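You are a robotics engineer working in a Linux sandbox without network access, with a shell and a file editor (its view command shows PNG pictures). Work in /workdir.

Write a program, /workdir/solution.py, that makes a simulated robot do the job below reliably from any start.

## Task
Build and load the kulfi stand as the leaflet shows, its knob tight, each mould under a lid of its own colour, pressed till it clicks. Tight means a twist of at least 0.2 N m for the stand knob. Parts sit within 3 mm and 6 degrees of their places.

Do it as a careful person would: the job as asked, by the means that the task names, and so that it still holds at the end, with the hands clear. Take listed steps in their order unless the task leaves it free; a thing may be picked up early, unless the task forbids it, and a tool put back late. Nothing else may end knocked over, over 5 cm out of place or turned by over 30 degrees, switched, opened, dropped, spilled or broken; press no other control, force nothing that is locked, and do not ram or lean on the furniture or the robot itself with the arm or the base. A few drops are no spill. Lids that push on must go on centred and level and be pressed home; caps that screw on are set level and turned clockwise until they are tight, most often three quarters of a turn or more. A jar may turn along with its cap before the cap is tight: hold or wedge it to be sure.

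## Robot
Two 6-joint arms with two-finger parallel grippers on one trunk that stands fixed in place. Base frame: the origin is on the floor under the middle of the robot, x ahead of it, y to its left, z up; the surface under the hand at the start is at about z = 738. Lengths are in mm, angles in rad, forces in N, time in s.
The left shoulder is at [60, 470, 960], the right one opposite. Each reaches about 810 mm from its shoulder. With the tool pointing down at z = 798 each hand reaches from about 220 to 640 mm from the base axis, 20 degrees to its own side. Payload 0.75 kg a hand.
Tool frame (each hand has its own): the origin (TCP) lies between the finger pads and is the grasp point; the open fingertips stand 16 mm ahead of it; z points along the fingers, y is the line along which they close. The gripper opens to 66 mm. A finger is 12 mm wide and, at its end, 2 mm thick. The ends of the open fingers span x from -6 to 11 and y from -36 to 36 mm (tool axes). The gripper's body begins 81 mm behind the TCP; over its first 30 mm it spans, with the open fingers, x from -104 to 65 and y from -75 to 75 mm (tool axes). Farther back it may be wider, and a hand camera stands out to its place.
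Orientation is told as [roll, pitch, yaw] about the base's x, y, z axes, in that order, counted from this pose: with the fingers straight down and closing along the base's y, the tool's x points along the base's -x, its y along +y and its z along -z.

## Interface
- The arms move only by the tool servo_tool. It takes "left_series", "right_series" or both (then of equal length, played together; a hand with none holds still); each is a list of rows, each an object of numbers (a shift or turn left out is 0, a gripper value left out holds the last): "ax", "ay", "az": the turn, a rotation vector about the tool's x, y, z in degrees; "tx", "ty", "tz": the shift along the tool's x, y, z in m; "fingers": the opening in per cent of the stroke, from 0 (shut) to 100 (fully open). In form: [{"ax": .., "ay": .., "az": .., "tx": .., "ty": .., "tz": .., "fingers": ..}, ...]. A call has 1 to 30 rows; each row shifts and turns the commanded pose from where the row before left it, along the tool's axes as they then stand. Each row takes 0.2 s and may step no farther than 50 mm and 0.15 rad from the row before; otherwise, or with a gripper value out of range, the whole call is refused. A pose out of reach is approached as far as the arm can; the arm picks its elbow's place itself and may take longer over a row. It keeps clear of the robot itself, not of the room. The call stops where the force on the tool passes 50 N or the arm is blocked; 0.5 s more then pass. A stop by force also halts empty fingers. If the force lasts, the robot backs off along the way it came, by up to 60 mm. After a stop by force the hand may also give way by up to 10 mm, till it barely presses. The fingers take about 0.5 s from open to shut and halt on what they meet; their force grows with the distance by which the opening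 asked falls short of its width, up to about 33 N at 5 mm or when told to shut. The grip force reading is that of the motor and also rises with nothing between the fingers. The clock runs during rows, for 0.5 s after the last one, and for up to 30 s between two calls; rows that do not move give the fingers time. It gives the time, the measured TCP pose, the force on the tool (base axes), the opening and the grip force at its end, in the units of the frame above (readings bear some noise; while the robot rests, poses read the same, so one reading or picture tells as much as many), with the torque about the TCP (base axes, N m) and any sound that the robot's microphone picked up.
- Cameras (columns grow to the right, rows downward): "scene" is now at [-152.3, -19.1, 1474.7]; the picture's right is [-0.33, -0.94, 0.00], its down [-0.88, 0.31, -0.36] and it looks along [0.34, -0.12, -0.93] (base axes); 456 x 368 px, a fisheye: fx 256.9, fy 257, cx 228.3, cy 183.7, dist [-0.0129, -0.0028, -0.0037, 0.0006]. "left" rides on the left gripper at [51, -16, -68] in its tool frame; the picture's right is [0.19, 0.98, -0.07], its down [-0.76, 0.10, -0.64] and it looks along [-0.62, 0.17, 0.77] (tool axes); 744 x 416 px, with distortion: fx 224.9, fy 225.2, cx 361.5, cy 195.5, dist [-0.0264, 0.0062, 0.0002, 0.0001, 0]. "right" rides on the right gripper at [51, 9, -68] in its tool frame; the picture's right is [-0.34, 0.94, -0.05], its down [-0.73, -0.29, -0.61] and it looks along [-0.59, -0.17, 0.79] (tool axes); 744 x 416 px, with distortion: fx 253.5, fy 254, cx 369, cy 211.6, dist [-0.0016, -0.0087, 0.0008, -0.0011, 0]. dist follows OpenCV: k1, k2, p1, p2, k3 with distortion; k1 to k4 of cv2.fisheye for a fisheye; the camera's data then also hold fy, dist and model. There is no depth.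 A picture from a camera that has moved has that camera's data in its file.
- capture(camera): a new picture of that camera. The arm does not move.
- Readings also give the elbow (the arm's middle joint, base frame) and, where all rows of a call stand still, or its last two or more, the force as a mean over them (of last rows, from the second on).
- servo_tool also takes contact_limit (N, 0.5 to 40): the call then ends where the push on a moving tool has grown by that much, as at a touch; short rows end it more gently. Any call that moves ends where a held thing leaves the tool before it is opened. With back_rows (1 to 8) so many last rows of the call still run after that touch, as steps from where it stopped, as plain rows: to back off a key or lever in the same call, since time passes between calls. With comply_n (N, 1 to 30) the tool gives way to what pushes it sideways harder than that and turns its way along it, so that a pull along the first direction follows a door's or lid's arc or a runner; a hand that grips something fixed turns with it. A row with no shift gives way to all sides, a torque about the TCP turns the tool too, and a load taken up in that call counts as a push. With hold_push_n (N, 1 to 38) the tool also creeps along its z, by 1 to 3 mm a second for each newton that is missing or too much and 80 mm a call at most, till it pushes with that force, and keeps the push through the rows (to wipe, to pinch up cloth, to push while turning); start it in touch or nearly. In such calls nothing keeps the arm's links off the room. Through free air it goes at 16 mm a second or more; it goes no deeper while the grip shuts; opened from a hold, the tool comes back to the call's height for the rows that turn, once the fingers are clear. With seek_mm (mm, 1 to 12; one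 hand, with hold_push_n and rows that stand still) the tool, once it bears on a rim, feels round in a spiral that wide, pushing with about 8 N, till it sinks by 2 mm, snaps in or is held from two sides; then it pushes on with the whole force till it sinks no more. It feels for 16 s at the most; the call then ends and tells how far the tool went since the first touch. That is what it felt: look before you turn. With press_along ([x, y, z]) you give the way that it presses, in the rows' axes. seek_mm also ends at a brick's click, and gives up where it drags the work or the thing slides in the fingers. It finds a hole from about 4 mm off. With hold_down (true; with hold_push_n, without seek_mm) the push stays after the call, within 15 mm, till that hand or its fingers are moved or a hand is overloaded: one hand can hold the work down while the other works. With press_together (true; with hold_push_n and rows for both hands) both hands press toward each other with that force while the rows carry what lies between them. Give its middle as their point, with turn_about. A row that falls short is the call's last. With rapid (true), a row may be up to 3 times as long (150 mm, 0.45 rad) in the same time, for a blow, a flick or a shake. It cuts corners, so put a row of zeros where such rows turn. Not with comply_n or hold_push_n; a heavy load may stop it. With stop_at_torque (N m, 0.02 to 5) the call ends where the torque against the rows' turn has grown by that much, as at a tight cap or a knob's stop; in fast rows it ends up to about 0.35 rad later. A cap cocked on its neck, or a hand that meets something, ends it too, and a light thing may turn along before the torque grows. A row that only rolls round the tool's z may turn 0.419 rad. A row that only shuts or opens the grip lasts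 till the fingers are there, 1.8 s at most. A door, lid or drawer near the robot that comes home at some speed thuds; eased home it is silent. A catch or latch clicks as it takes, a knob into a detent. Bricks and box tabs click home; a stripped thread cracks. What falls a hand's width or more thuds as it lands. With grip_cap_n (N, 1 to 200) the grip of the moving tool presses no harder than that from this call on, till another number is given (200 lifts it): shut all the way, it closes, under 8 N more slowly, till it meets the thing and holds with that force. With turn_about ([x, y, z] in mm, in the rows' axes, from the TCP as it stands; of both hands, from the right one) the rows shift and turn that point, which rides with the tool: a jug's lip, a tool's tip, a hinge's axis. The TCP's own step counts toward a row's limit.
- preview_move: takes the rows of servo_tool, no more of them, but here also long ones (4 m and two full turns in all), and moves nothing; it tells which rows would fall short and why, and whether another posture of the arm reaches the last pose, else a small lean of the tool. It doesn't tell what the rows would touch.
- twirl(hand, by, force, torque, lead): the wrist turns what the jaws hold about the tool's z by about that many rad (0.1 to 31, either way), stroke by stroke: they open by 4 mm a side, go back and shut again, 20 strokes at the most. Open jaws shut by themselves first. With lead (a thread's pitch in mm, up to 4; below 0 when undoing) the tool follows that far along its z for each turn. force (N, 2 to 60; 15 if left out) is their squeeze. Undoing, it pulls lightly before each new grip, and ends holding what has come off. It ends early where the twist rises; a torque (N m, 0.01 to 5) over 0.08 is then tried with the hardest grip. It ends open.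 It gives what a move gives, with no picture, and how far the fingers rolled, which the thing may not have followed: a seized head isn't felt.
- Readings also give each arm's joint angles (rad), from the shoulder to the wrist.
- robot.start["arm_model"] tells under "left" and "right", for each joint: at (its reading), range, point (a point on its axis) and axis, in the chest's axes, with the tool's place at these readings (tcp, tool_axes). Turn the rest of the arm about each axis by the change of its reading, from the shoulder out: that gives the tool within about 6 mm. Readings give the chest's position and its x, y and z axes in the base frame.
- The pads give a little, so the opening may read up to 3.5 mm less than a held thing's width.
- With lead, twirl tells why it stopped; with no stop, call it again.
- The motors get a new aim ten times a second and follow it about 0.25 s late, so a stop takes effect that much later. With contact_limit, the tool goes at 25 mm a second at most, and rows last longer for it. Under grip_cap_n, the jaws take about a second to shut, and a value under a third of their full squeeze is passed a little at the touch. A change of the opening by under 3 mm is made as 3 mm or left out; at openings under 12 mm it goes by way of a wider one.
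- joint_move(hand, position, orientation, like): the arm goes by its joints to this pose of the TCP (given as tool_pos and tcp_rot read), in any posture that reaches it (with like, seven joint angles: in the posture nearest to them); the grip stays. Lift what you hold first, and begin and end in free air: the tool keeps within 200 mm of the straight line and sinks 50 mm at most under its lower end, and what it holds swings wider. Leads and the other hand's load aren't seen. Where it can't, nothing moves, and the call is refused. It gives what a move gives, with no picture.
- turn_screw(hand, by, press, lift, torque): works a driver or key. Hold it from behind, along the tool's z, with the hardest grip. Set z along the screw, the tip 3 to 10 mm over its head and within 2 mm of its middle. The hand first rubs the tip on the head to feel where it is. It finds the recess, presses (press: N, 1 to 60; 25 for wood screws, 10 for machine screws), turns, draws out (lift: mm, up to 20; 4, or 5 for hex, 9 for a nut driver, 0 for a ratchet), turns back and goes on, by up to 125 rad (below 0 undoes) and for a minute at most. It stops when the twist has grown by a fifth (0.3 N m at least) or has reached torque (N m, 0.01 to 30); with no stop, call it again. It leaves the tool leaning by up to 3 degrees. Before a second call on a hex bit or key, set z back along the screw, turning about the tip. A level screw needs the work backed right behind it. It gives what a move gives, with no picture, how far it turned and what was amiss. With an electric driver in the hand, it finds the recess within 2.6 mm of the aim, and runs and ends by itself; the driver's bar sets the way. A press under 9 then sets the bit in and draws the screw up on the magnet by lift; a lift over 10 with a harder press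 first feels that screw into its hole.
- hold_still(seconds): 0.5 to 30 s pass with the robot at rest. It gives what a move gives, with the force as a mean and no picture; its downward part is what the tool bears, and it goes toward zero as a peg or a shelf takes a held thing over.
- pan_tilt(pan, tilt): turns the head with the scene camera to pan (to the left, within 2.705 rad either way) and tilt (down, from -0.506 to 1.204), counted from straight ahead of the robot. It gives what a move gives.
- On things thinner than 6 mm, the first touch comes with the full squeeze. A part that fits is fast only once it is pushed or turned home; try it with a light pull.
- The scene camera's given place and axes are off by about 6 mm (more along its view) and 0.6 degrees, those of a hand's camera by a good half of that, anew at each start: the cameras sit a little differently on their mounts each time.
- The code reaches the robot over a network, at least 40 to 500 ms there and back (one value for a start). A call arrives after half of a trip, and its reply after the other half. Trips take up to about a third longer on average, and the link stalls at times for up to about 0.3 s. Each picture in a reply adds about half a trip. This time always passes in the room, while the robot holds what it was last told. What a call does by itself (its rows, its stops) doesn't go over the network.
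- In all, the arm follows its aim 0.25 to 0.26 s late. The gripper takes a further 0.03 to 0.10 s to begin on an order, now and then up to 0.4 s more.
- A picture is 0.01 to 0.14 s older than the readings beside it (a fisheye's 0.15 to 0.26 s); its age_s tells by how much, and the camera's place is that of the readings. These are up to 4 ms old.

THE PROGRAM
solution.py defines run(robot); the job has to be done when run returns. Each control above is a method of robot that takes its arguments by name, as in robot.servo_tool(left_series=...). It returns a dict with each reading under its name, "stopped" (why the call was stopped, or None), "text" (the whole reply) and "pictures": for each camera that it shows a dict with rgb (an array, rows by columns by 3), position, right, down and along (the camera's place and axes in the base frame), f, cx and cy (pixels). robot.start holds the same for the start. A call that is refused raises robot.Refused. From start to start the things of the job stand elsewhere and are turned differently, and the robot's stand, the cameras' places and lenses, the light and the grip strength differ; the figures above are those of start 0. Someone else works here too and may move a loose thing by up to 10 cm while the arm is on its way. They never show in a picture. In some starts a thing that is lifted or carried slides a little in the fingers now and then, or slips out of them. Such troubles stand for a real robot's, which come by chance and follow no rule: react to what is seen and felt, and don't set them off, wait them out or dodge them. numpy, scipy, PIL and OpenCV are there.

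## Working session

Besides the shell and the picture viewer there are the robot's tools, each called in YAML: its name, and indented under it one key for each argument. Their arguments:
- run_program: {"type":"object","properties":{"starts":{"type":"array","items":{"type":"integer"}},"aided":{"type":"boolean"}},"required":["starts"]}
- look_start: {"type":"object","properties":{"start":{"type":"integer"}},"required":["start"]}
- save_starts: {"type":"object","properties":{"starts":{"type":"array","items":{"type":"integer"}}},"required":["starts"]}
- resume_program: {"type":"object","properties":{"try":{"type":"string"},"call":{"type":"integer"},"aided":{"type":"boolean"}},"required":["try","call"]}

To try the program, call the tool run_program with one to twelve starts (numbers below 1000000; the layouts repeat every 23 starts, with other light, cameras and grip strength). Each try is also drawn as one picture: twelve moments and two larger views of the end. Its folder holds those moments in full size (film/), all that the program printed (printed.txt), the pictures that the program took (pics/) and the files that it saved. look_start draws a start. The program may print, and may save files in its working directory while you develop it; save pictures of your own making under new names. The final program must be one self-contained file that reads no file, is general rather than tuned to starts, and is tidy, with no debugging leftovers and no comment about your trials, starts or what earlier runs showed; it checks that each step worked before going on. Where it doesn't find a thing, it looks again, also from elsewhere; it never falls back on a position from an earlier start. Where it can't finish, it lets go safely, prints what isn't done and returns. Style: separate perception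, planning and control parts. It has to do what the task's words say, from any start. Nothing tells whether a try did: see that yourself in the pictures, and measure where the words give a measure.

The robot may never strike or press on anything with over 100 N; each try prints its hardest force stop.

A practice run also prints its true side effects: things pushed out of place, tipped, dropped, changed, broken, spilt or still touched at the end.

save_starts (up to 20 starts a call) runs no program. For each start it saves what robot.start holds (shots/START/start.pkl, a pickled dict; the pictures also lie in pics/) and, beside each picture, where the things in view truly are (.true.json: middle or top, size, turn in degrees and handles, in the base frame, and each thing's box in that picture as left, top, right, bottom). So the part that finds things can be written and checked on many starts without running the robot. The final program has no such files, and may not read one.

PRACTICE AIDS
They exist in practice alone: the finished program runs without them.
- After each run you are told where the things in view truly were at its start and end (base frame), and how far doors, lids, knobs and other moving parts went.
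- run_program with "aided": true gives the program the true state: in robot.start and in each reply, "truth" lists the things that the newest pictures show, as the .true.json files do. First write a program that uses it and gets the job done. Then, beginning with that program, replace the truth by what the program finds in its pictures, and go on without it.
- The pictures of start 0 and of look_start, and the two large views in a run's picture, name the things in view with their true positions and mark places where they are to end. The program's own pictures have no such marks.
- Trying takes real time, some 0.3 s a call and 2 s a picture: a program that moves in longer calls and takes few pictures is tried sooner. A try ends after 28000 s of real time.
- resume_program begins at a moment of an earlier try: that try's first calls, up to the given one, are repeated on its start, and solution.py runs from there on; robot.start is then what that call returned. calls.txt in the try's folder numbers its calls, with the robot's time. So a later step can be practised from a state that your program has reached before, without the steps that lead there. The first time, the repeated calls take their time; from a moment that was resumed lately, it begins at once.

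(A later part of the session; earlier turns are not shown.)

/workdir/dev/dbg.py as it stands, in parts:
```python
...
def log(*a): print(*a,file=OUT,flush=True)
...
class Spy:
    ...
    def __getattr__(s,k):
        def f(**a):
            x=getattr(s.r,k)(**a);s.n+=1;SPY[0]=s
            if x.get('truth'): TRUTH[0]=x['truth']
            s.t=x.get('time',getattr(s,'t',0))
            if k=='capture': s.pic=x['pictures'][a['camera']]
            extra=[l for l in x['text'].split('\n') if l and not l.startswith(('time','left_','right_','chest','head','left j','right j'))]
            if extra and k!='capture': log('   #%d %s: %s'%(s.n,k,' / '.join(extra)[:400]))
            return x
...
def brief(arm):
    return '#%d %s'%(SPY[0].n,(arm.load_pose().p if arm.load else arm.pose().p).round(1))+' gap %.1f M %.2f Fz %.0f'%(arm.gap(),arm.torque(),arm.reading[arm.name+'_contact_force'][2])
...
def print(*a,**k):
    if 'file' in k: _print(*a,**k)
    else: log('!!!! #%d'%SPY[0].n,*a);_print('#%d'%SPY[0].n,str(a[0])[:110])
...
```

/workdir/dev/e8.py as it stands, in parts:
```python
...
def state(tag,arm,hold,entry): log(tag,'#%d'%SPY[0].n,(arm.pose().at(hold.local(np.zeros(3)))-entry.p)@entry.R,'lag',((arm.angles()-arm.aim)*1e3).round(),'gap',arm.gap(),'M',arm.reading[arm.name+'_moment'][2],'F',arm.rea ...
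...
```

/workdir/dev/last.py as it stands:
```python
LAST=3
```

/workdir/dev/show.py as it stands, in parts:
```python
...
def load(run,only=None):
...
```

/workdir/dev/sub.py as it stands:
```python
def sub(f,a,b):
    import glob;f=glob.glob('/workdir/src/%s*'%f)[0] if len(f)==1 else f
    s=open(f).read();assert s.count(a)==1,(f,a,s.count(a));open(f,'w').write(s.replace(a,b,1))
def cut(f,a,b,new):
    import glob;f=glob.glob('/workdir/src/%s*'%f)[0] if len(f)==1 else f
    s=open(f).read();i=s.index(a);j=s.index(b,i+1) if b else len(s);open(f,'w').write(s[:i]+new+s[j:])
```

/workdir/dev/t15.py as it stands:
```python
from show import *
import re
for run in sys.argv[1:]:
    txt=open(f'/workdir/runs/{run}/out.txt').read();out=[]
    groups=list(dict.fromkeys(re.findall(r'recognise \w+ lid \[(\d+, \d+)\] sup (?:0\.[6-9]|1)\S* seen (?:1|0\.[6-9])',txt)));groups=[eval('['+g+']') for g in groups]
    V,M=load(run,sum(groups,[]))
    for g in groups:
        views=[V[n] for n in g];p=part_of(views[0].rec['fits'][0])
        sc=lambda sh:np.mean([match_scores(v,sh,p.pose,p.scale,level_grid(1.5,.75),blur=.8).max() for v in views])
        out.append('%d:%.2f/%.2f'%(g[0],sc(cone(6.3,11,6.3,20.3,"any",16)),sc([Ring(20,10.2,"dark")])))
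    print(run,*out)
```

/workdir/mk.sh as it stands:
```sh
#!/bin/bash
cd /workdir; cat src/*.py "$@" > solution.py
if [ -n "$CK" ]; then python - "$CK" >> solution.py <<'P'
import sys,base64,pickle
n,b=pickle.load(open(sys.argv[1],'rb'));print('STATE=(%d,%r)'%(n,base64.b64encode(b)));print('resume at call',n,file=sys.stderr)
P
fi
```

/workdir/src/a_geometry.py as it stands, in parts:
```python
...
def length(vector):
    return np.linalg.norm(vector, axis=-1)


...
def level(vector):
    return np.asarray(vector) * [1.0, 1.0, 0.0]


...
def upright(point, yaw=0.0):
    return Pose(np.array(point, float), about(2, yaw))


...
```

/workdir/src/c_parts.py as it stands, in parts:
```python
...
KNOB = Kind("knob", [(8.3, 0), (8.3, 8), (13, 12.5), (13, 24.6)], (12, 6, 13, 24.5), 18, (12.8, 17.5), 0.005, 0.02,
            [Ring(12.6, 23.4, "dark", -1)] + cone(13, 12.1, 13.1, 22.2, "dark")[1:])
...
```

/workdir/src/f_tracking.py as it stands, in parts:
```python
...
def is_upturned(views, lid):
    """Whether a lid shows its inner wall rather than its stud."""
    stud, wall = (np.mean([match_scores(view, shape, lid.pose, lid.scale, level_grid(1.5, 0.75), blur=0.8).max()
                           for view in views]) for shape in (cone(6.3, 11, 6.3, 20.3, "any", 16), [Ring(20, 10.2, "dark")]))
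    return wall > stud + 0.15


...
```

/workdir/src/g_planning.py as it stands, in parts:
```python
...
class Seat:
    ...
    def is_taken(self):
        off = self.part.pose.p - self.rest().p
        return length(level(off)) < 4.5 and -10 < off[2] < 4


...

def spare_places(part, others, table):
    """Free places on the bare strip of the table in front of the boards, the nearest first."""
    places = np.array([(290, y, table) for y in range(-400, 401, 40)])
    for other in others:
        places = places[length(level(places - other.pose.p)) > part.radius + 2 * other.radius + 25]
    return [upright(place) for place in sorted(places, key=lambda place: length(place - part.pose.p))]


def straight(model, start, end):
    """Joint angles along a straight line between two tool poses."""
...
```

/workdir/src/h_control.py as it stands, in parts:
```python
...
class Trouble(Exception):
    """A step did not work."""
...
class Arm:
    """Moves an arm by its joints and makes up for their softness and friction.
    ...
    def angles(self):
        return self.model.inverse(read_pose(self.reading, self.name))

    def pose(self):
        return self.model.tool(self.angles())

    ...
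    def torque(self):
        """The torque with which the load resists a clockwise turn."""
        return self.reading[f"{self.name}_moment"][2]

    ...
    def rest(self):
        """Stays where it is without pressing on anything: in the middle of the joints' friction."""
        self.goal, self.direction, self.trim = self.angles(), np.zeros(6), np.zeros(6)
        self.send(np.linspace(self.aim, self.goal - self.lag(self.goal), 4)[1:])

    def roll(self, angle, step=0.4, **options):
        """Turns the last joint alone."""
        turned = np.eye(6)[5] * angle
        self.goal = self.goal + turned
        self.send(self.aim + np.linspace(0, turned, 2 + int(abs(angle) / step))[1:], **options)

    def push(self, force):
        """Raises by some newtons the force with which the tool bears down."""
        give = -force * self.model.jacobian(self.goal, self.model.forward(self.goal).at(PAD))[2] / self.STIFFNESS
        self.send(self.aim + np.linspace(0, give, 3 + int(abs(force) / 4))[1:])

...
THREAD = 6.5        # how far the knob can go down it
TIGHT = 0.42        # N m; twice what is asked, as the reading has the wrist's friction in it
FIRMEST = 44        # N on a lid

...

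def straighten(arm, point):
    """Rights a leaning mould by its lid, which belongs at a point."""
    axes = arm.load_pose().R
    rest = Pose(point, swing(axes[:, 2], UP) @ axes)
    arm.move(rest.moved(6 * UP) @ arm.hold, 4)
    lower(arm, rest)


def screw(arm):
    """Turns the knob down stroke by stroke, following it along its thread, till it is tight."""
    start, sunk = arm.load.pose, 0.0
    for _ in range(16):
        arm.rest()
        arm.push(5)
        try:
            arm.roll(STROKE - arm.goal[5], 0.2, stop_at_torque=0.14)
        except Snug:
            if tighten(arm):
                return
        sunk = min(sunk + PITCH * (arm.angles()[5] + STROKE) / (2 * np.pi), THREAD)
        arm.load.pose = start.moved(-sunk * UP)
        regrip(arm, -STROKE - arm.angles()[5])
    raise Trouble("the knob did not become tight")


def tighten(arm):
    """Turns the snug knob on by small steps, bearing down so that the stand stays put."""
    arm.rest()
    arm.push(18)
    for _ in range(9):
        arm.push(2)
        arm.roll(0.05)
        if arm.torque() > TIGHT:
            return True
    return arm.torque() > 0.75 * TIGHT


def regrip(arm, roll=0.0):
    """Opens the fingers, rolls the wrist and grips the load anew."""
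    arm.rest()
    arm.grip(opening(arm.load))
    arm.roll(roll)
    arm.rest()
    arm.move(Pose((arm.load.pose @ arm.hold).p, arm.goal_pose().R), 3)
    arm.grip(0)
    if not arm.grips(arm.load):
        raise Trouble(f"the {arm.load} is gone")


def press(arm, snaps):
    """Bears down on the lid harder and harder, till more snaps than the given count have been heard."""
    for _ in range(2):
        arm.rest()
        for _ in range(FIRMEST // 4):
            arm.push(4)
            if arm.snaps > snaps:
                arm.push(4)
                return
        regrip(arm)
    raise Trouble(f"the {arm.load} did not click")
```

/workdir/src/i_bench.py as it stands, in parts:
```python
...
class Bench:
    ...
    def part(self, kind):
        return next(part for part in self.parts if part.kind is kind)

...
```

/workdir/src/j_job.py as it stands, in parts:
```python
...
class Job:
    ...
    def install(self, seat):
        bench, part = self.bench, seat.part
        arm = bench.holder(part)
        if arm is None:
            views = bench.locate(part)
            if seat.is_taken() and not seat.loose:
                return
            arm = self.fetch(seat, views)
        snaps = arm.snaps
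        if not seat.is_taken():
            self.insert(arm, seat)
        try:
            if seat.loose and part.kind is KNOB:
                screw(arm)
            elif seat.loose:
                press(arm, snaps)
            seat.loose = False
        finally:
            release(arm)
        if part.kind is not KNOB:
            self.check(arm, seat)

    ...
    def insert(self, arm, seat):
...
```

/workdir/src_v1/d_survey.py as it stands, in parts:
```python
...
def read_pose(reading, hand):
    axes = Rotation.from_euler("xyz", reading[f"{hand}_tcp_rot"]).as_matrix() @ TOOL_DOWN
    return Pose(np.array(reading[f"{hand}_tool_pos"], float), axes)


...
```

```bash
cd /workdir && sed -i "s/'left j','right j'))\]/'left j','right j')) and 'stops so far' not in l]/" dev/dbg.py && grep -n "stops so far" dev/dbg.py | cut -c1-80; grep -m2 "stops so far" runs/034_start116/out.txt | cut -c1-400;  sed -n '/===== 3/,/===== 4/p' runs/034_start116/out.txt | grep -v "settle\| fit \|peck" | sed 's/ \/ stops so far.*//; s/stops so far.*//' | grep -v "servo_tool: $\|joint_move: $" | cut -c1-170
```

```text
18:            extra=[l for l in x['text'].split('\n') if l and not l.startswith
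   #913 servo_tool: stops so far: 1, the hardest at 50 N / stopped in row 3 (left hand): the force on the tool passed its limit at 50 N (the readings are from after the stop); the commanded pose is now the measured one
   #914 servo_tool: stops so far: 1, the hardest at 50 N
===== 3 knob t=535
  take r 7 calls #233 [ 390.3 -179.   747.7] gap 25.0 M 0.06 Fz 5 lean 0 T ([393.0, -179.0, 758.0], 0, 745.0)
  enter r 31 calls #268 [312.9  21.3 822.7] gap 25.0 M 0.04 Fz 4 to [313.   22.8 827.8]
  lower r 1 calls #269 [313.   21.6 822.4] gap 25.0 M 0.02 Fz 3 to [312.9  21.3 822.5]
  regrip r 6 calls #278 [313.1  20.1 819. ] gap 25.0 M 0.05 Fz 0
  regrip r 6 calls #287 [313.1  19.1 817.9] gap 25.0 M 0.05 Fz -0
  regrip r 6 calls #296 [313.9  19.8 817.2] gap 25.0 M 0.09 Fz -0
  regrip r 6 calls #305 [312.9  19.7 816. ] gap 25.0 M 0.01 Fz 0
  regrip r 6 calls #314 [312.9  20.7 819.5] gap 25.0 M 0.02 Fz -3
  regrip r 6 calls #323 [311.8  20.4 814.5] gap 25.0 M 0.02 Fz 0
   #326 servo_tool: stopped in row 17 (right hand): the torque grew by the amount asked; the commanded pose is now the measured one
  tighten r 20 calls #346 [309.   18.8 811.9] gap 25.0 M 0.24 Fz 18
  regrip r 6 calls #352 [313.4  22.7 820.4] gap 25.0 M 0.01 Fz -2
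   #355 servo_tool: stopped in row 8 (right hand): the held thing left the tool; the commanded pose is now the measured one
  screw r 86 calls #355 [317.9  18.2 820.9] gap 0.0 M -0.05 Fz 1
!!!! #359 Fitting the knob: stopped in row 8 (right hand): the held thing left the tool; the commanded pose is now the measured one.
  take l 5 calls #381 [305.1  29.5 817.1] gap 24.6 M 0.03 Fz 5 lean 0 T ([310.0, 29.0, 826.0], 0, 814.0)
   #384 servo_tool: stopped in row 3 (left hand): the torque grew by the amount asked; the commanded pose is now the measured one
  tighten l 20 calls #404 [303.8  32.5 815.6] gap 25.0 M 0.21 Fz 17
  regrip l 6 calls #410 [305.9  25.2 819.7] gap 25.0 M 0.00 Fz -0
   #413 servo_tool: stopped in row 2 (left hand): the torque grew by the amount asked; the commanded pose is now the measured one
  tighten l 20 calls #433 [296.3  23.7 819.7] gap 16.7 M 0.17 Fz 20
   #434 servo_tool: stopped in row 3 (left hand): the held thing left the tool; the commanded pose is now the measured one
  regrip l 1 calls #434 [295.3  22.4 822.2] gap 0.0 M -0.02 Fz 1
  screw l 53 calls #434 [295.3  22.4 822.2] gap 0.0 M -0.02 Fz 1
!!!! #438 Fitting the knob: stopped in row 3 (left hand): the held thing left the tool; the commanded pose is now the measured one.
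  take l 5 calls #459 [305.2  38.3 816.9] gap 25.0 M 0.00 Fz 5 lean 0 T ([311.0, 38.0, 826.0], 0, 814.0)
   #462 servo_tool: stopped in row 2 (left hand): the torque grew by the amount asked; the commanded pose is now the measured one
  tighten l 8 calls #470 [302.5  39.5 816.6] gap 25.0 M 0.44 Fz 10
  screw l 11 calls #470 [302.5  39.5 816.6] gap 25.0 M 0.44 Fz 10
  done ([309.0, 39.0, 826.0], 0, 814.0) ([309.0, 39.0, 785.0], 0, 745.0)
CK 4 480 t=990
===== 4 yellow mould t=1075
```

```bash
cd /workdir && for r in runs/03[0234]_*; do echo $r $(grep -h "^  tighten" $r/out.txt | sed 's/.*tighten r//; s/calls #[0-9]* \[.*\]//' | tr '\n' ';'); done
```

```text
runs/030_start100 tighten l 6 gap 26.4 M 0.47 Fz 8;
runs/030_start101 tighten l 11 gap 24.5 M 0.37 Fz 10;
runs/030_start102 7 gap 27.3 M 0.46 Fz 7;
runs/030_start103 11 gap 26.6 M 0.33 Fz 5;
runs/030_start105 6 gap 25.4 M 0.45 Fz 4;
runs/030_start18 tighten l 3 gap 28.3 M 0.43 Fz 4;
runs/032_start106 8 gap 27.1 M 0.51 Fz 5;
runs/032_start107
runs/032_start108 4 gap 29.3 M 0.46 Fz 5;
runs/032_start109 4 gap 27.9 M 0.46 Fz 5;
runs/032_start111 5 gap 26.9 M 0.43 Fz 5;
runs/032_start112 4 gap 27.9 M 0.55 Fz 10;
runs/033_start107 6 gap 25.2 M 0.49 Fz 11;
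runs/034_start113 12 gap 26.3 M 0.47 Fz 13;
runs/034_start114 10 gap 25.8 M 0.43 Fz 10;
runs/034_start115 12 gap 24.9 M 0.43 Fz 13;
runs/034_start116 20 gap 25.0 M 0.24 Fz 18; tighten l 20 gap 25.0 M 0.21 Fz 17; tighten l 20 gap 16.7 M 0.17 Fz 20; tighten l 8 gap 25.0 M 0.44 Fz 10;
runs/034_start117 8 gap 26.0 M 0.47 Fz 7;
runs/034_start118
```

```bash
cd /workdir && cat > dev/tq.py <<'E'
_send=Arm.send
def send(s,*a,**k):
    try: _send(s,*a,**k)
    finally:
        if s.load and s.load.kind is KNOB and any(f.name=='screw' for f in traceback.extract_stack()):
            T={t['name'].split()[-1]:t for t in TRUTH[0] or []}
            log('    ',sys._getframe(1).f_code.co_name,brief(s),'F',s.reading[s.name+'_contact_force'],'q6 %.2f'%s.angles()[5],*[(n,T[n]['centre'],T[n].get('turn',T[n].get('yaw'))) for n in ('base','knob','disc') if n in T])
Arm.send=send
E
python - <<'E'
import pickle
R,M=pickle.load(open('/workdir/runs/034_start116/views.pkl','rb'))
for r in R:
    if 225<r['n']<480: print(r['n'],[(t['name'][-4:],t['centre'],t.get('turn',t.get('yaw'))) for t in r['truth'] if t['name'][-4:] in('base','disc','knob')])
print(R[30]['truth'][0])
E
CK=runs/034_start116/ck_3.pkl ./mk.sh dev/dbg.py dev/tq.py dev/last.py
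```

```text
226 [('base', [319.0, 21.0, 785.0], -79.0), ('disc', [319.0, 22.0, 806.0], 157.0), ('knob', [394.0, -180.0, 758.0], -166.0)]
237 [('base', [319.0, 21.0, 785.0], -79.0), ('disc', [319.0, 22.0, 806.0], 157.0), ('knob', [320.0, 20.0, 858.0], -16.0)]
364 [('base', [310.0, 29.0, 785.0], -133.0), ('disc', [310.0, 29.0, 806.0], 103.0), ('knob', [310.0, 29.0, 826.0], -136.0)]
367 [('base', [310.0, 29.0, 785.0], -133.0), ('disc', [310.0, 29.0, 806.0], 103.0), ('knob', [310.0, 29.0, 826.0], -136.0)]
370 [('base', [310.0, 29.0, 785.0], -133.0), ('disc', [310.0, 29.0, 806.0], 103.0), ('knob', [310.0, 29.0, 826.0], -136.0)]
373 [('base', [310.0, 29.0, 785.0], -133.0), ('disc', [310.0, 29.0, 806.0], 103.0), ('knob', [310.0, 29.0, 826.0], -136.0)]
376 [('base', [310.0, 29.0, 785.0], -133.0), ('disc', [310.0, 29.0, 806.0], 103.0), ('knob', [310.0, 29.0, 826.0], -136.0)]
442 [('base', [310.0, 38.0, 785.0], -137.0), ('disc', [310.0, 37.0, 806.0], 99.0), ('knob', [310.0, 38.0, 826.0], -142.0)]
445 [('base', [310.0, 38.0, 785.0], -137.0), ('disc', [310.0, 37.0, 806.0], 99.0), ('knob', [310.0, 38.0, 826.0], -142.0)]
448 [('base', [310.0, 38.0, 785.0], -137.0), ('disc', [310.0, 37.0, 806.0], 99.0), ('knob', [310.0, 38.0, 826.0], -142.0)]
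451 [('base', [310.0, 38.0, 785.0], -137.0), ('disc', [310.0, 37.0, 806.0], 99.0), ('knob', [310.0, 38.0, 826.0], -142.0)]
454 [('base', [310.0, 38.0, 785.0], -137.0), ('disc', [310.0, 37.0, 806.0], 99.0), ('knob', [310.0, 38.0, 826.0], -142.0)]
477 [('base', [309.0, 39.0, 785.0], -142.0), ('disc', [309.0, 39.0, 806.0], 94.0), ('knob', [309.0, 39.0, 826.0], -146.0)]
{'name': 'kulfi stand base', 'centre': [310.0, 29.0, 785.0], 'size': [162.0, 162.0, 79.0], 'yaw': -133.0, 'tilt': 0, 'foot_top_z': [745.0, 825.0]}resume at call 217
```

resume_program:
  try: "034_start116"
  call: 217
  aided: true

```text
start 116: the program ran to its end; ended at 797 s after 115 calls; force stops 0; side effects: none; picture: runs/035_start116/film.png
truly, at the start (base frame, mm): kulfi stand base middle [442.0, 101.0, 785.0], turned -78.0 degrees; spacer tube middle [613.0, -3.0, 767.0], turned 129.0 degrees; mould holder disc middle [569.0, -167.0, 762.0], turned 97.0 degrees; pistachio kulfi mould middle [651.0, 428.0, 799.0], turned 128.0 degrees; rose kulfi mould middle [641.0, 287.0, 799.0], turned -73.0 degrees; mango kulfi mould middle [580.0, 363.0, 799.0], turned 147.0 degrees; pistachio kulfi mould middle [575.0, 292.0, 799.0], turned -98.0 degrees; rose kulfi mould middle [646.0, 358.0, 799.0], turned 151.0 degrees; mango kulfi mould middle [585.0, 433.0, 799.0], turned 60.0 degrees; stand knob middle [394.0, -180.0, 758.0], turned -166.0 degrees; green mould lid middle [396.0, 424.0, 756.0], turned 104.0 degrees; pink mould lid middle [518.0, 355.0, 763.0], turned 105.0 degrees; yellow mould lid middle [503.0, 285.0, 763.0], turned 114.0 degrees; green mould lid middle [495.0, 474.0, 763.0], turned -169.0 degrees; pink mould lid middle [456.0, 386.0, 763.0],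 turned -166.0 degrees; yellow mould lid middle [450.0, 306.0, 763.0], turned -148.0 degrees
truly, at the end (base frame, mm): kulfi stand base middle [317.0, 18.0, 785.0], turned -81.0 degrees; spacer tube middle [317.0, 19.0, 776.0], turned -148.0 degrees; mould holder disc middle [317.0, 18.0, 806.0], turned 155.0 degrees; pistachio kulfi mould middle [651.0, 428.0, 799.0], turned 128.0 degrees; rose kulfi mould middle [641.0, 287.0, 799.0], turned -73.0 degrees; mango kulfi mould middle [580.0, 363.0, 799.0], turned 147.0 degrees; pistachio kulfi mould middle [575.0, 292.0, 799.0], turned -98.0 degrees; rose kulfi mould middle [646.0, 358.0, 799.0], turned 151.0 degrees; mango kulfi mould middle [585.0, 433.0, 799.0], turned 60.0 degrees; stand knob middle [317.0, 18.0, 826.0], turned -86.0 degrees; green mould lid middle [396.0, 424.0, 756.0], turned 104.0 degrees; pink mould lid middle [518.0, 355.0, 763.0], turned 105.0 degrees; yellow mould lid middle [503.0, 285.0, 763.0], turned 114.0 degrees; green mould lid middle [495.0, 474.0, 763.0], turned -169.0 degrees; pink mould lid middle [456.0, 386.0, 763.0], turned -166.0 degrees; yellow mould lid middle [450.0, 306.0, 763.0], turned -148.0 degrees
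#328 STOP enough
```

```bash
cd /workdir && grep -v "settle\| fit \|peck" runs/035_start116/out.txt | sed "s/('disc'[^)]*)//; s/  */ /g; s/\.0\([],)]\)/\1/g" | cut -c1-190 | grep -v "^ grip\|^ rest" | tail -48
```

```text
 roll #258 [313. 21.4 821.7] gap 25.0 M 0.07 Fz -1 F [-0.4, -2.1, -1.1] q6 2.49 ('base', [318, 21, 785], -79) ('knob', [318, 21, 832], 71) 
 roll #261 [313.6 21.5 821.5] gap 38.9 M 0.02 Fz 2 F [5.3, 11.3, 1.6] q6 -2.49 ('base', [318, 21, 785], -79) ('knob', [318, 21, 832], 71) 
 follow #263 [312.8 22.5 821.8] gap 38.9 M 0.02 Fz 2 F [-2.1, -5.3, 2] q6 -2.48 ('base', [318, 21, 785], -79) ('knob', [318, 21, 832], 71) 
 regrip r 6 calls #264 [313.2 22.2 821.9] gap 25.0 M 0.00 Fz 2
 push #266 [313.1 22.1 821.8] gap 25.0 M 0.02 Fz 5 F [6.5, 9.8, 4.7] q6 -2.48 ('base', [318, 21, 785], -79) ('knob', [318, 21, 832], 71) 
 roll #267 [311.8 21.9 821.4] gap 25.0 M 0.01 Fz 2 F [6, 9.4, 2.3] q6 2.49 ('base', [317, 21, 785], -79) ('knob', [317, 20, 831], 146) 
 roll #270 [311.8 21. 820.8] gap 38.9 M -0.04 Fz -2 F [-3.5, -6.5, -1.5] q6 -2.48 ('base', [317, 21, 785], -79) ('knob', [317, 21, 831], 146) 
 follow #272 [311.4 20.2 818.8] gap 38.9 M -0.03 Fz 0 F [-9.2, -17.5, 0.5] q6 -2.49 ('base', [317, 21, 785], -79) ('knob', [317, 21, 831], 146) 
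 regrip r 6 calls #273 [311.5 20.8 818.8] gap 25.0 M 0.00 Fz -0
 push #275 [311.6 20.7 818.8] gap 25.0 M 0.01 Fz 4 F [4, 6.6, 4.5] q6 -2.49 ('base', [317, 20, 785], -79) ('knob', [317, 20, 831], 146) 
 roll #276 [312.1 19.3 817.8] gap 25.0 M 0.02 Fz 1 F [4.3, 5.6, 1.4] q6 2.50 ('base', [317, 20, 785], -79) ('knob', [317, 20, 830], -140) 
 roll #279 [312.6 18.8 817.8] gap 38.9 M -0.03 Fz -0 F [2.9, 7.3, -0.2] q6 -2.49 ('base', [317, 20, 785], -79) ('knob', [317, 20, 830], -140) 
 follow #281 [313.2 20.9 817.4] gap 38.9 M 0.02 Fz 0 F [-10.1, -20.5, 0.3] q6 -2.48 ('base', [317, 20, 785], -79) ('knob', [317, 20, 830], -140) 
 regrip r 6 calls #282 [313.2 20.8 817.4] gap 25.0 M 0.04 Fz 1
 push #284 [313.3 20.8 817.4] gap 25.0 M 0.03 Fz 6 F [7.7, 13.6, 6.5] q6 -2.48 ('base', [317, 20, 785], -79) ('knob', [317, 20, 830], -140) 
 roll #285 [311.7 20.8 816.6] gap 25.0 M 0.02 Fz -0 F [3.2, 3.7, -0.1] q6 2.50 ('base', [317, 19, 785], -80) ('knob', [317, 19, 829], -66) 
 roll #288 [312.5 20.2 815.7] gap 38.9 M -0.03 Fz -1 F [2.4, 4.7, -1.2] q6 -2.48 ('base', [317, 19, 785], -80) ('knob', [317, 19, 829], -66) 
 follow #290 [312.7 20.3 816.4] gap 38.9 M 0.05 Fz -0 F [-8, -15.1, -0.2] q6 -2.48 ('base', [317, 19, 785], -80) ('knob', [317, 19, 829], -66) 
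 regrip r 6 calls #291 [312.8 20.1 816.5] gap 24.8 M -0.02 Fz -0
 push #293 [312.8 20.1 816.4] gap 24.8 M 0.08 Fz 5 F [4.1, 5.7, 5.1] q6 -2.47 ('base', [317, 19, 785], -80) ('knob', [317, 19, 829], -67) 
 roll #294 [311.3 19.8 815.7] gap 25.0 M 0.04 Fz -0 F [-2.2, -7.6, -0.1] q6 2.49 ('base', [317, 19, 785], -80) ('knob', [317, 19, 828], 7) 
 roll #297 [310.9 18.9 814.1] gap 39.0 M 0.01 Fz -0 F [2.9, 4.8, -0.1] q6 -2.49 ('base', [317, 18, 785], -80) ('knob', [317, 18, 828], 7) 
 follow #299 [312. 20.6 816.8] gap 39.0 M 0.02 Fz -0 F [-9.6, -20.1, -0.5] q6 -2.49 ('base', [317, 18, 785], -80) ('knob', [317, 18, 828], 7) 
 regrip r 6 calls #300 [313. 20. 816.8] gap 25.0 M 0.00 Fz 5
 push #302 [313. 20. 816.8] gap 25.0 M 0.05 Fz 3 F [-0.6, -3.2, 3.2] q6 -2.49 ('base', [317, 19, 785], -81) ('knob', [317, 19, 828], 8) 
 roll #303 [311.6 20. 815.6] gap 25.0 M 0.01 Fz -1 F [2.4, 4.6, -0.8] q6 2.49 ('base', [317, 18, 785], -81) ('knob', [317, 18, 827], 81) 
 roll #306 [311.7 19.3 815.7] gap 38.9 M -0.01 Fz -1 F [5, 8.8, -1.1] q6 -2.48 ('base', [317, 18, 785], -81) ('knob', [317, 18, 827], 81) 
 follow #308 [312.3 20. 815.9] gap 38.9 M 0.03 Fz -0 F [-10.9, -20, -0.3] q6 -2.48 ('base', [317, 18, 785], -81) ('knob', [317, 18, 827], 81) 
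 regrip r 6 calls #309 [312.7 19.4 815.9] gap 25.0 M 0.01 Fz -0
 push #311 [313.1 19.4 815.8] gap 25.0 M 0.05 Fz 6 F [2.4, 3.1, 6] q6 -2.47 ('base', [317, 18, 785], -81) ('knob', [317, 18, 827], 81) 
 #312 servo_tool: stopped in row 17 (right hand): the torque grew by the amount asked; the commanded pose is now the measured one
 roll #312 [311. 18.3 814.8] gap 25.0 M -0.20 Fz 2 F [4.5, 9, 1.6] q6 0.46 ('base', [317, 19, 785], -82) ('knob', [317, 19, 826], -78) 
 push #314 [311.1 18.2 814.8] gap 25.0 M -0.02 Fz 7 F [5.4, 9.8, 7.1] q6 0.44 ('base', [317, 19, 785], -82) ('knob', [317, 19, 826], -77) 
 push #315 [311. 18.3 814.9] gap 25.0 M 0.04 Fz 11 F [10.4, 18.8, 11.2] q6 0.44 ('base', [317, 19, 785], -82) ('knob', [317, 19, 826], -77) 
 roll #316 [310.8 18. 814.9] gap 25.0 M 0.24 Fz 3 F [-6.4, -14, 3] q6 0.46 ('base', [317, 18, 785], -82) ('knob', [317, 18, 826], -79) 
 push #317 [310.9 18.2 814.9] gap 25.0 M 0.22 Fz 11 F [10.7, 15.3, 11.1] q6 0.47 ('base', [317, 18, 785], -82) ('knob', [317, 18, 826], -79) 
 roll #318 [310.8 18.4 814.9] gap 25.0 M 0.31 Fz 9 F [8.3, 11, 9.4] q6 0.51 ('base', [317, 18, 785], -82) ('knob', [317, 18, 826], -81) 
 push #319 [310.9 18.4 814.8] gap 25.0 M 0.31 Fz 11 F [1.8, -1.2, 11.1] q6 0.52 ('base', [317, 18, 785], -82) ('knob', [317, 18, 826], -82) 
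 roll #320 [310.9 18.4 814.8] gap 25.0 M 0.33 Fz 11 F [5.9, 7.5, 11.2] q6 0.56 ('base', [317, 18, 785], -82) ('knob', [317, 18, 826], -84) 
 push #321 [310.9 18.3 814.8] gap 25.0 M 0.27 Fz 16 F [11.6, 16.9, 15.6] q6 0.56 ('base', [317, 18, 785], -82) ('knob', [317, 18, 826], -84) 
 roll #322 [310.6 18.2 814.5] gap 25.0 M 0.35 Fz 15 F [10.7, 18.2, 15] q6 0.61 ('base', [317, 18, 785], -82) ('knob', [317, 18, 826], -84) 
 push #323 [310.6 18.3 814.5] gap 25.0 M 0.24 Fz 15 F [3.5, 3, 14.6] q6 0.62 ('base', [317, 18, 785], -82) ('knob', [317, 18, 826], -85) 
 roll #324 [310.6 18.3 814.5] gap 25.0 M 0.44 Fz 12 F [1.4, 0.1, 12.3] q6 0.65 ('base', [317, 18, 785], -82) ('knob', [317, 18, 826], -86) 
 tighten r 12 calls #324 [310.6 18.3 814.5] gap 25.0 M 0.44 Fz 12
 screw r 69 calls #324 [310.6 18.3 814.5] gap 25.0 M 0.44 Fz 12
 done ([317, 18, 826], 0, 814) ([317, 18, 785], 0, 745)
!!!! #328 STOP enough
END t=797 real 624
```

```bash
cd /workdir; grep -v "settle\| fit \|peck" runs/034_start116/out.txt | sed 's/stops so far: [0-9]*, the hardest at [0-9]* N\( \/ \)\?//' | grep -v "servo_tool: $\|joint_move: $" | sed -n '/===== 10/,$p' | cut -c1-150 | head -50; for r in runs/03[24]_*; do echo $r $(grep -h "^  press" $r/out.txt | sed 's/.*press [lr]//; s/calls #[0-9]* \[.*\] gap//; s/M [-.0-9]*//' | head -6| tr '\n' ';'); done
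```

```text
===== 10 yellow lid t=1609
  take l 5 calls #723 [502.6 321.4 758.4] gap 11.8 M 0.05 Fz 5 lean 2 T ([509.0, 319.0, 763.0], 0, 753.0)
DROP way #724 [495.3 265.2 864. ] gap 11.8 M -0.07 Fz -2
   #725 servo_tool: heard: thud
!!!! #726 Fitting the yellow lid: dropped on purpose.
  take l 5 calls #750 [495.6 265.6 756.8] gap 11.9 M 0.13 Fz 6 lean 26 T ([503.0, 264.0, 763.0], 0, 753.0)
  take l 7 calls #776 [292.8 281.1 749.5] gap 11.8 M 0.04 Fz 6 lean 4 T ([300.0, 281.0, 756.0], 1, 745.0)
  enter l 10 calls #791 [356.1  15.5 843.2] gap 11.8 M 0.00 Fz 2 to [356.9  13.7 849.8]
  lower l 1 calls #792 [357.3  14.2 843.6] gap 11.8 M 0.01 Fz 1 to [356.2  15.6 843.4]
   #801 servo_tool: heard: snap
  press l 10 calls #802 [354.6  15.6 841.6] gap 11.9 M 0.02 Fz 28
!!!! #807 Fitting the yellow lid: it does not show on its seat.
  done ([361.0, 12.0, 850.0], 0, 840.0) ([309.0, 39.0, 785.0], 0, 745.0)
CK 11 819 t=1650
===== 11 pink lid t=1866
  take l 5 calls #833 [447.3 389.4 758.3] gap 11.9 M 0.02 Fz 4 lean 1 T ([454.0, 387.0, 763.0], 0, 753.0)
DROP seat #839 [312.5 -19.3 855. ] gap 11.9 M 0.06 Fz 5
!!!! #841 Fitting the pink lid: dropped on purpose.
!!!! #864 Fitting the pink lid: the pink lid is no longer where it was.
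  take l 5 calls #884 [329.6 363.5 750.2] gap 11.9 M -0.02 Fz 8 lean 3 T ([337.0, 362.0, 756.0], 0, 745.0)
  enter l 11 calls #900 [309.7 -17.  843.1] gap 11.9 M 0.02 Fz 3 to [308.7 -19.4 848.8]
  lower l 1 calls #901 [309.9 -17.9 843.3] gap 11.9 M -0.02 Fz 1 to [309.8 -17.1 842.5]
   #912 servo_tool: heard: snap
   #913 servo_tool: stopped in row 3 (left hand): the force on the tool passed its limit at 50 N (the readings are from after the stop); the commanded
  press l 12 calls #913 [306.6 -14.3 839.9] gap 11.9 M -0.01 Fz 2
!!!! #917 Fitting the pink lid: stopped in row 3 (left hand): the force on the tool passed its limit at 50 N (the readings are from after the stop); t
  take r 5 calls #939 [307.7 -18.9 842. ] gap 11.9 M 0.03 Fz 8 lean 2 T ([313.0, -20.0, 850.0], 1, 839.0)
  regrip r 6 calls #957 [307.4 -19.9 842. ] gap 11.9 M 0.01 Fz 1
  regrip r 6 calls #975 [306.8 -20.  842.2] gap 11.9 M -0.01 Fz 2
  press r 36 calls #975 [306.8 -20.  842.2] gap 11.9 M -0.01 Fz 2
!!!! #979 Fitting the pink lid: the pink lid did not click.
  take r 5 calls #1003 [307.4 -17.6 841.6] gap 11.9 M 0.00 Fz 5 lean 3 T ([314.0, -19.0, 850.0], 1, 839.0)
  regrip r 6 calls #1021 [307.7 -18.  841.4] gap 11.9 M -0.04 Fz -1
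  regrip r 6 calls #1039 [308.  -18.1 841.4] gap 11.9 M 0.02 Fz 0
  press r 36 calls #1039 [308.  -18.1 841.4] gap 11.9 M 0.02 Fz 0
!!!! #1043 Fitting the pink lid: the pink lid did not click.
  take r 4 calls #1066 [306.4 -18.7 842.1] gap 11.9 M 0.01 Fz 3 lean 4 T ([312.0, -20.0, 850.0], 1, 839.0)
  regrip r 6 calls #1084 [307.4 -18.3 841.8] gap 11.9 M -0.01 Fz 4
  regrip r 6 calls #1102 [307.4 -17.4 841.9] gap 11.9 M 0.01 Fz 2
  press r 36 calls #1102 [307.4 -17.4 841.9] gap 11.9 M 0.01 Fz 2
!!!! #1106 Fitting the pink lid: the pink lid did not click.
  take r 5 calls #1130 [307.4 -18.2 842.1] gap 11.9 M -0.02 Fz 6 lean 3 T ([312.0, -19.0, 850.0], 1, 839.0)
  regrip r 6 calls #1148 [307.8 -17.9 841.7] gap 11.9 M 0.00 Fz 1
  regrip r 6 calls #1166 [308.  -17.2 841.9] gap 11.9 M 0.03 Fz 3
  press r 36 calls #1166 [308.  -17.2 841.9] gap 11.9 M 0.03 Fz 3
!!!! #1170 Fitting the pink lid: the pink lid did not click.
  take r 4 calls #1193 [306.9 -18.1 842.2] gap 11.9 M 0.01 Fz 2 lean 4 T ([313.0, -19.0, 850.0], 1, 839.0)
  regrip r 6 calls #1211 [310.3 -18.9 842. ] gap 11.9 M 0.01 Fz 1
  regrip r 6 calls #1229 [310.6 -19.2 842.2] gap 11.9 M 0.00 Fz 1
  press r 36 calls #1229 [310.6 -19.2 842.2] gap 11.9 M 0.00 Fz 1
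runs/032_start106
runs/032_start107
runs/032_start108 4 13.6 Fz 13; 5 13.4 Fz 11; 5 13.6 Fz 12; 3 13.6 Fz 4; 3 13.6 Fz 6; 5 13.7 Fz 11;
runs/032_start109 4 13.1 Fz 12; 4 13.5 Fz 6; 6 13.1 Fz 16; 3 13.5 Fz 6; 3 13.1 Fz 6; 4 13.1 Fz 5;
runs/032_start111 9 12.6 Fz 24; 9 12.6 Fz 26;
runs/032_start112 8 13.1 Fz 24; 6 13.1 Fz 11; 9 13.1 Fz 28; 3 13.1 Fz 6; 3 13.1 Fz 5; 6 12.9 Fz 19;
runs/034_start113
runs/034_start114
runs/034_start115
runs/034_start116 10 11.9 Fz 28; 12 11.9 Fz 2; 36 11.9 Fz 2; 36 11.9 Fz 0; 36 11.9 Fz 2; 36 11.9 Fz 3;
runs/034_start117
runs/034_start118
```

```bash
cd /workdir/dev && python t15.py 034_start114 034_start116 031_start101 032_start108 032_start112 2>&1 | cut -c1-600; python show.py 034_start114 330 4 593 596 593r 596r
```

```text
034_start114 565:0.49/0.05 593:0.44/0.54
034_start116 712:0.56/0.06 739:0.54/0.20 763:0.59/0.25 816:0.59/0.23 822:0.53/-0.01 858:0.53/0.18 873:0.49/0.22 928:0.66/-0.01 992:0.66/-0.01 1056:0.67/-0.03 1119:0.70/0.02 1183:0.67/-0.03
031_start101 786:0.24/0.78 810:0.59/0.20 853:0.50/0.08
032_start108 469:0.62/-0.16 512:0.60/0.03 585:0.53/0.16 626:0.60/-0.09 668:0.62/0.03 707:0.54/0.15
032_start112 483:0.65/0.17 523:0.68/-0.09 566:0.65/0.06 612:0.62/0.15 653:0.70/-0.04 692:0.72/0.09
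```

View /workdir/v/a.png

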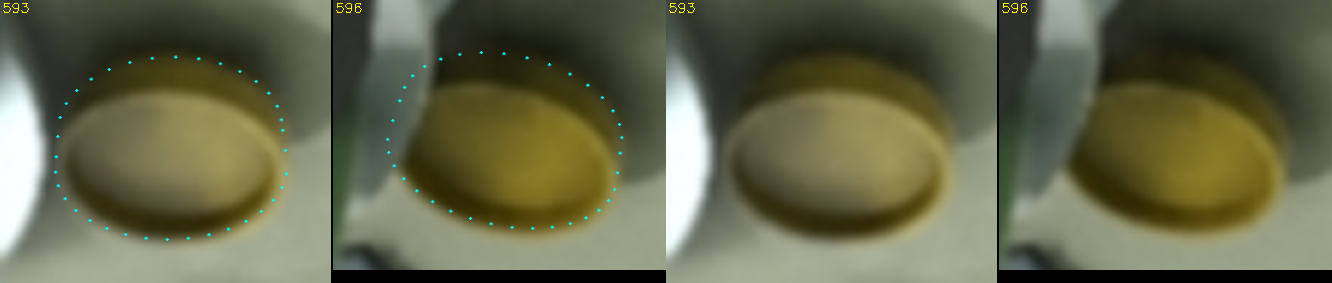

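```bash
cd /workdir/dev && python - <<'E'
from sub import *
sub('f','return wall > stud + 0.15','return wall > stud - 0.1')
cut('g','def spare_places','def straight','''def spare_places(part, others, table):
    """The freest places on the bare strip of the table in front of the boards, the nearest first."""
    places = np.array([(290, y, table) for y in range(-400, 401, 40)])
    freedom = np.min([length(level(places - other.pose.p)) - 2 * other.radius for other in others], axis=0)
    places = places[freedom >= min(freedom.max(), part.radius + 25)]
    return [upright(place) for place in sorted(places, key=lambda place: length(place - part.pose.p))]


''')
cut('h','def press(arm, snaps)',None,'''def press(arm, snaps):
    """Bears down on the lid harder and harder, till more snaps than the given count have been heard."""
    for _ in range(2):
        with suppress(Trouble):
            arm.rest()
            for _ in range(FIRMEST // 4):
                if arm.snaps == snaps:
                    arm.push(4)
        if arm.snaps > snaps:
            return
        regrip(arm)
    raise Trouble(f"the {arm.load} did not click")


''')
sub('h','''return self.reading[f"{self.name}_moment"][2]''','''return -read_pose(self.reading, self.name).R[:, 2] @ self.reading[f"{self.name}_moment"]''')
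sub('h','''        except Snug:
            if tighten(arm):
                return
''','''        except Snug:
            return tighten(arm)
''')
sub('h','raise Trouble("the knob did not become tight")','raise Trouble("the knob did not become snug")')
cut('h','def tighten','def regrip','''def tighten(arm):
    """Turns the snug knob on by small steps, bearing down so that the stand stays put."""
    arm.rest()
    arm.push(18)
    torques = [0.0]
    for _ in range(10):
        arm.push(1.5)
        arm.roll(0.05)
        torques.append(arm.torque())
        if torques[-1] > TIGHT and torques[-2] > TIGHT_ENOUGH:
            break
    if sorted(torques)[-2] < TIGHT_ENOUGH:
        raise Trouble("the fingers or the stand slipped before the knob was tight")


''')
sub('h','''TIGHT = 0.42        # N m; twice what is asked, as the reading has the wrist's friction in it
''','''TIGHT = 0.38        # N m that the knob is meant to get
TIGHT_ENOUGH = 0.3  # N m; more than is asked, as the reading has the wrist's friction in it
''')
sub('j','''        if not seat.is_taken():
            self.insert(arm, seat)
        try:
''','''        try:
            if not seat.is_taken():
                self.insert(arm, seat)
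        except Trouble:
            if arm.snaps == snaps:
                raise
        try:
''')
E
cd ..; sed -n '/#801/,/^CK 11/p' runs/034_start116/out.txt | grep " fit " | cut -c1-170; grep -v "settle\|peck" runs/034_start117/out.txt | sed -n '/DROP/,$p' | awk '/^=====/{n++} {print}' | grep -v "sup 0.[0-2]" | tail -42 | head -24 | cut -c1-170
```

```text
  fit recognise stand [807] sup 0.90 seen 0.35 p [302.6  39.4 749. ] d [ 0.2 -0.3  0. ] ax [0. 0.]
  fit recognise yellow lid [807] sup 0.59 seen 0.94 p [358.4  10.8 836.8] d [ 2.2 -2.5 -7.4] ax [ 0.3 -0.2]
  fit recognise stand [810, 813] sup 0.88 seen 0.71 p [302.5  38.9 748.9] d [-0.  -0.5 -0.1] ax [0.2 0.3]
  fit recognise stand [810, 813] sup 0.88 seen 0.71 p [302.5  38.9 748.9] d [-2.  -0.5 -0.1] ax [0.2 0.3]
  fit recognise stand [810, 813] sup 0.88 seen 0.71 p [302.6  38.9 748.9] d [-2.  -0.5 -0.1] ax [0.2 0.3]
  fit recognise yellow lid [816, 819] sup 0.83 seen 1.00 p [356.5  12.9 842.1] d [ 0.3 -0.2 -1.2] ax [ 0.4 -0.6]
  fit recognise yellow lid [816, 819] sup 0.37 seen 0.44 p [245.   60.9 831.2] d [-11.2  -2.2 -12.1] ax [ 1.7 -8.8]
  fit recognise yellow lid [816, 819] sup 0.33 seen 0.50 p [256.8  10.4 842.4] d [-4.4  4.8 -0.9] ax [-11.4  -3.7]
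  fit recognise pink mould [552, 555, 558] sup 0.34 seen 0.94 p [643.1 182.  747.8] d [-6.1  2.1  4. ] ax [0.  0.3]
!!!! #558 Fitting the pink mould: the pink mould is no longer where it was.
  fit recognise stand [561, 564] sup 0.71 seen 0.81 p [316.3  25.6 734.7] d [-0.  -0.1 -0.3] ax [-0.  -0.1]
  fit recognise stand [561, 564] sup 0.71 seen 0.81 p [316.3  25.6 734.7] d [-0.  -0.1 -0.3] ax [-0.  -0.1]
  fit recognise stand [561, 564] sup 0.71 seen 0.81 p [316.3  25.6 734.7] d [-2.  -0.1 -0.3] ax [-0.  -0.1]
  fit recognise pink mould [567, 570] sup 0.71 seen 1.00 p [652.6 252.3 744.5] d [0.3 1.4 0.8] ax [0.1 0.3]
  fit recognise pink mould [567, 570] sup 0.89 seen 0.92 p [643.5 177.9 744.7] d [-2.7  1.   1. ] ax [0.7 1. ]
  fit recognise pink mould [573] sup 0.91 seen 0.67 p [651.8 181.2 743.8] d [ 6.3  0.4 -0.9] ax [0.4 1. ]
!!!! #573 Fitting the pink mould: the pink mould is no longer where it was.
  fit recognise stand [576, 579] sup 0.72 seen 0.80 p [316.4  25.5 734.5] d [ 0.1 -0.1 -0.2] ax [ 0.1 -0.1]
  fit recognise stand [576, 579] sup 0.72 seen 0.80 p [316.4  25.5 734.5] d [-1.9 -0.1 -0.2] ax [ 0.1 -0.1]
  fit recognise stand [576, 579] sup 0.72 seen 0.80 p [316.4  25.5 734.5] d [-1.9 -0.1 -0.2] ax [ 0.1 -0.1]
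  fit recognise pink mould [582, 585] sup 0.47 seen 1.00 p [652.2 251.8 744.4] d [0.4 0.5 0.6] ax [0.2 0.7]
  fit recognise pink mould [582, 585] sup 0.68 seen 0.92 p [643.  177.7 744.8] d [-2.8  0.5  1. ] ax [1.  1.2]
  fit recognise pink mould [588] sup 0.91 seen 0.68 p [651.4 180.8 743.6] d [ 5.4  1.1 -1.2] ax [0.5 1.1]
!!!! #588 Fitting the pink mould: the pink mould is no longer where it was.
  fit recognise stand [591, 594] sup 0.70 seen 0.80 p [316.6  25.5 734.5] d [ 0.2  0.  -0.1] ax [ 0. -0.]
  fit recognise stand [591, 594] sup 0.70 seen 0.80 p [316.6  25.5 734.5] d [ 0.2  0.  -0.1] ax [ 0.1 -0. ]
  fit recognise stand [591, 594] sup 0.70 seen 0.80 p [316.6  25.5 734.5] d [ 0.2  0.  -0.1] ax [ 0. -0.]
  fit recognise pink mould [597, 600] sup 0.48 seen 1.00 p [652.6 251.9 744.6] d [1.2 1.2 0.9] ax [0.3 0.6]
  fit recognise pink mould [597, 600] sup 0.73 seen 0.92 p [643.4 178.1 745.3] d [-2.1  1.3  1.7] ax [1.  1.1]
  fit recognise pink mould [603] sup 0.91 seen 0.67 p [651.6 180.8 743.7] d [ 5.2  0.8 -1.6] ax [0.4 1.1]
  fit recognise pink mould [597, 600, 603] sup 0.48 seen 0.89 p [643.4 178.3 745.2] d [-5.1 -1.5  1.5] ax [1.1 0.9]
!!!! #603 Fitting the pink mould: the pink mould is no longer where it was.
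```

```bash
cd /workdir; grep -v "settle\|peck\|stops so" runs/034_start117/out.txt | grep -v "fit recognise stand" | awk '/^=====/{b=""} {b=b"\n"$0} END{print b}' | head -32 | cut -c1-150; cd dev; python - <<'E'
from show import *
V,M=load('034_start117',[567,570,573])
for n,v in V.items(): print(n,v.rec['hand'],v.pose.p.round(),v.state.round(2),[(t['centre'],t['tilt']) for t in v.rec['truth'] if 'rose' in t['name']])
print([ (h,(m.errors[:6]*1e3).round(),m.errors[6:9].round(1)) for h,m in M.items()])
E
python show.py 034_start117 330 3 567 570 573
```

```text
===== 5 pink mould t=1220
  fit recognise pink mould [522, 525] sup 0.56 seen 1.00 p [652.2 252.4 744.4] d [ 0.8 -0.1  0.1] ax [0.1 0.2]
  fit recognise pink mould [522, 525] sup 0.22 seen 1.00 p [732.8 173.  742. ] d [ 3.9  0.5 -2.3] ax [-0.1  0.1]
  fit recognise pink mould [522, 525] sup 0.71 seen 0.70 p [643.3 180.1 744.6] d [9.3 0.1 0.3] ax [ 0.3 -0.1]
  fit recognise pink mould [528] sup 0.87 seen 0.78 p [650.3 182.9 744.5] d [ 4.   0.8 -0.1] ax [0.6 0. ]
  fit recognise pink mould [522, 525, 528] sup 0.39 seen 0.77 p [647.7 181.9 745.8] d [-1.6 -0.9  1.4] ax [1.  0.6]
!!!! #528 Fitting the pink mould: the pink mould is no longer where it was.
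  fit recognise pink mould [537, 540] sup 0.82 seen 1.00 p [653.  252.8 744.3] d [ 0.2 -0.  -0.2] ax [0.2 0.1]
  fit recognise pink mould [537, 540] sup 0.92 seen 0.92 p [643.9 178.8 744.2] d [-0.4 -2.1 -0.3] ax [0.6 0.6]
  fit recognise pink mould [537, 540] sup 0.18 seen 0.84 p [716.  117.4 744. ] d [ 0.7 -0.5 -0.5] ax [0.7 0.4]
  fit recognise pink mould [543] sup 0.94 seen 0.67 p [652.3 181.1 743.8] d [ 5.4  0.3 -0.5] ax [-0.   0.9]
  fit recognise pink mould [537, 540, 543] sup 0.34 seen 0.94 p [643.6 181.8 748.2] d [-5.7  1.8  4.4] ax [-0.1  0.5]
!!!! #543 Fitting the pink mould: the pink mould is no longer where it was.
  fit recognise pink mould [552, 555] sup 0.77 seen 1.00 p [652.5 252.6 744.4] d [0.2 1.5 0.6] ax [0.2 0.2]
  fit recognise pink mould [552, 555] sup 0.94 seen 0.92 p [643.5 178.7 744.6] d [-2.8  1.6  0.8] ax [0.6 0.7]
  fit recognise pink mould [552, 555] sup 0.22 seen 0.83 p [717.9 115.8 745. ] d [ 0.6 -0.3  1.2] ax [-0.3  1.1]
  fit recognise pink mould [558] sup 0.91 seen 0.67 p [652.2 180.9 743.7] d [ 5.8  0.2 -0.9] ax [0.2 1. ]
  fit recognise pink mould [552, 555, 558] sup 0.34 seen 0.94 p [643.1 182.  747.8] d [-6.1  2.1  4. ] ax [0.  0.3]
!!!! #558 Fitting the pink mould: the pink mould is no longer where it was.
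  fit recognise pink mould [567, 570] sup 0.71 seen 1.00 p [652.6 252.3 744.5] d [0.3 1.4 0.8] ax [0.1 0.3]
  fit recognise pink mould [567, 570] sup 0.89 seen 0.92 p [643.5 177.9 744.7] d [-2.7  1.   1. ] ax [0.7 1. ]
  fit recognise pink mould [567, 570] sup 0.17 seen 0.85 p [717.5 115.3 744.3] d [ 0.2 -0.6  0.6] ax [-0.1  1.1]
  fit recognise pink mould [573] sup 0.91 seen 0.67 p [651.8 181.2 743.8] d [ 6.3  0.4 -0.9] ax [0.4 1. ]
  fit recognise pink mould [567, 570, 573] sup 0.26 seen 0.93 p [640.7 181.2 749.8] d [-8.1  1.   5.9] ax [2.1 1.5]
!!!! #573 Fitting the pink mould: the pink mould is no longer where it was.
  fit recognise pink mould [582, 585] sup 0.47 seen 1.00 p [652.2 251.8 744.4] d [0.4 0.5 0.6] ax [0.2 0.7]
  fit recognise pink mould [582, 585] sup 0.68 seen 0.92 p [643.  177.7 744.8] d [-2.8  0.5  1. ] ax [1.  1.2]
  fit recognise pink mould [582, 585] sup 0.20 seen 0.83 p [715.6 116.2 745.3] d [ 1.3 -0.1  1.5] ax [0.3 1.2]
  fit recognise pink mould [588] sup 0.91 seen 0.68 p [651.4 180.8 743.6] d [ 5.4  1.1 -1.2] ax [0.5 1.1]
  fit recognise pink mould [582, 585, 588] sup 0.27 seen 0.94 p [640.7 180.5 749.1] d [-7.8  0.7  5.5] ax [2.6 1.2]
!!!! #588 Fitting the pink mould: the pink mould is no longer where it was.
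567 left [588. 304. 987.] [-0.33  0.97  0.46 -0.16  1.63  1.  ] [([649.0, 186.0, 788.0], 0), ([657.0, 259.0, 788.0], 0)]
570 left [ 525.  148. 1007.] [-0.59  0.93  0.46  0.28  1.63 -0.96] [([649.0, 186.0, 788.0], 0), ([657.0, 259.0, 788.0], 0)]
573 left [540. 185. 921.] [-0.54  0.77  1.07  0.31  0.88 -0.53] [([649.0, 186.0, 788.0], 0), ([657.0, 259.0, 788.0], 0)]
[('left', array([ 11.,   1.,  -9., -58., -43., -14.]), array([-7.7,  3.3,  3. ])), ('right', array([-9., -1.,  2., -2., 18., -4.]), array([1. , 1.6, 3.9]))]
```

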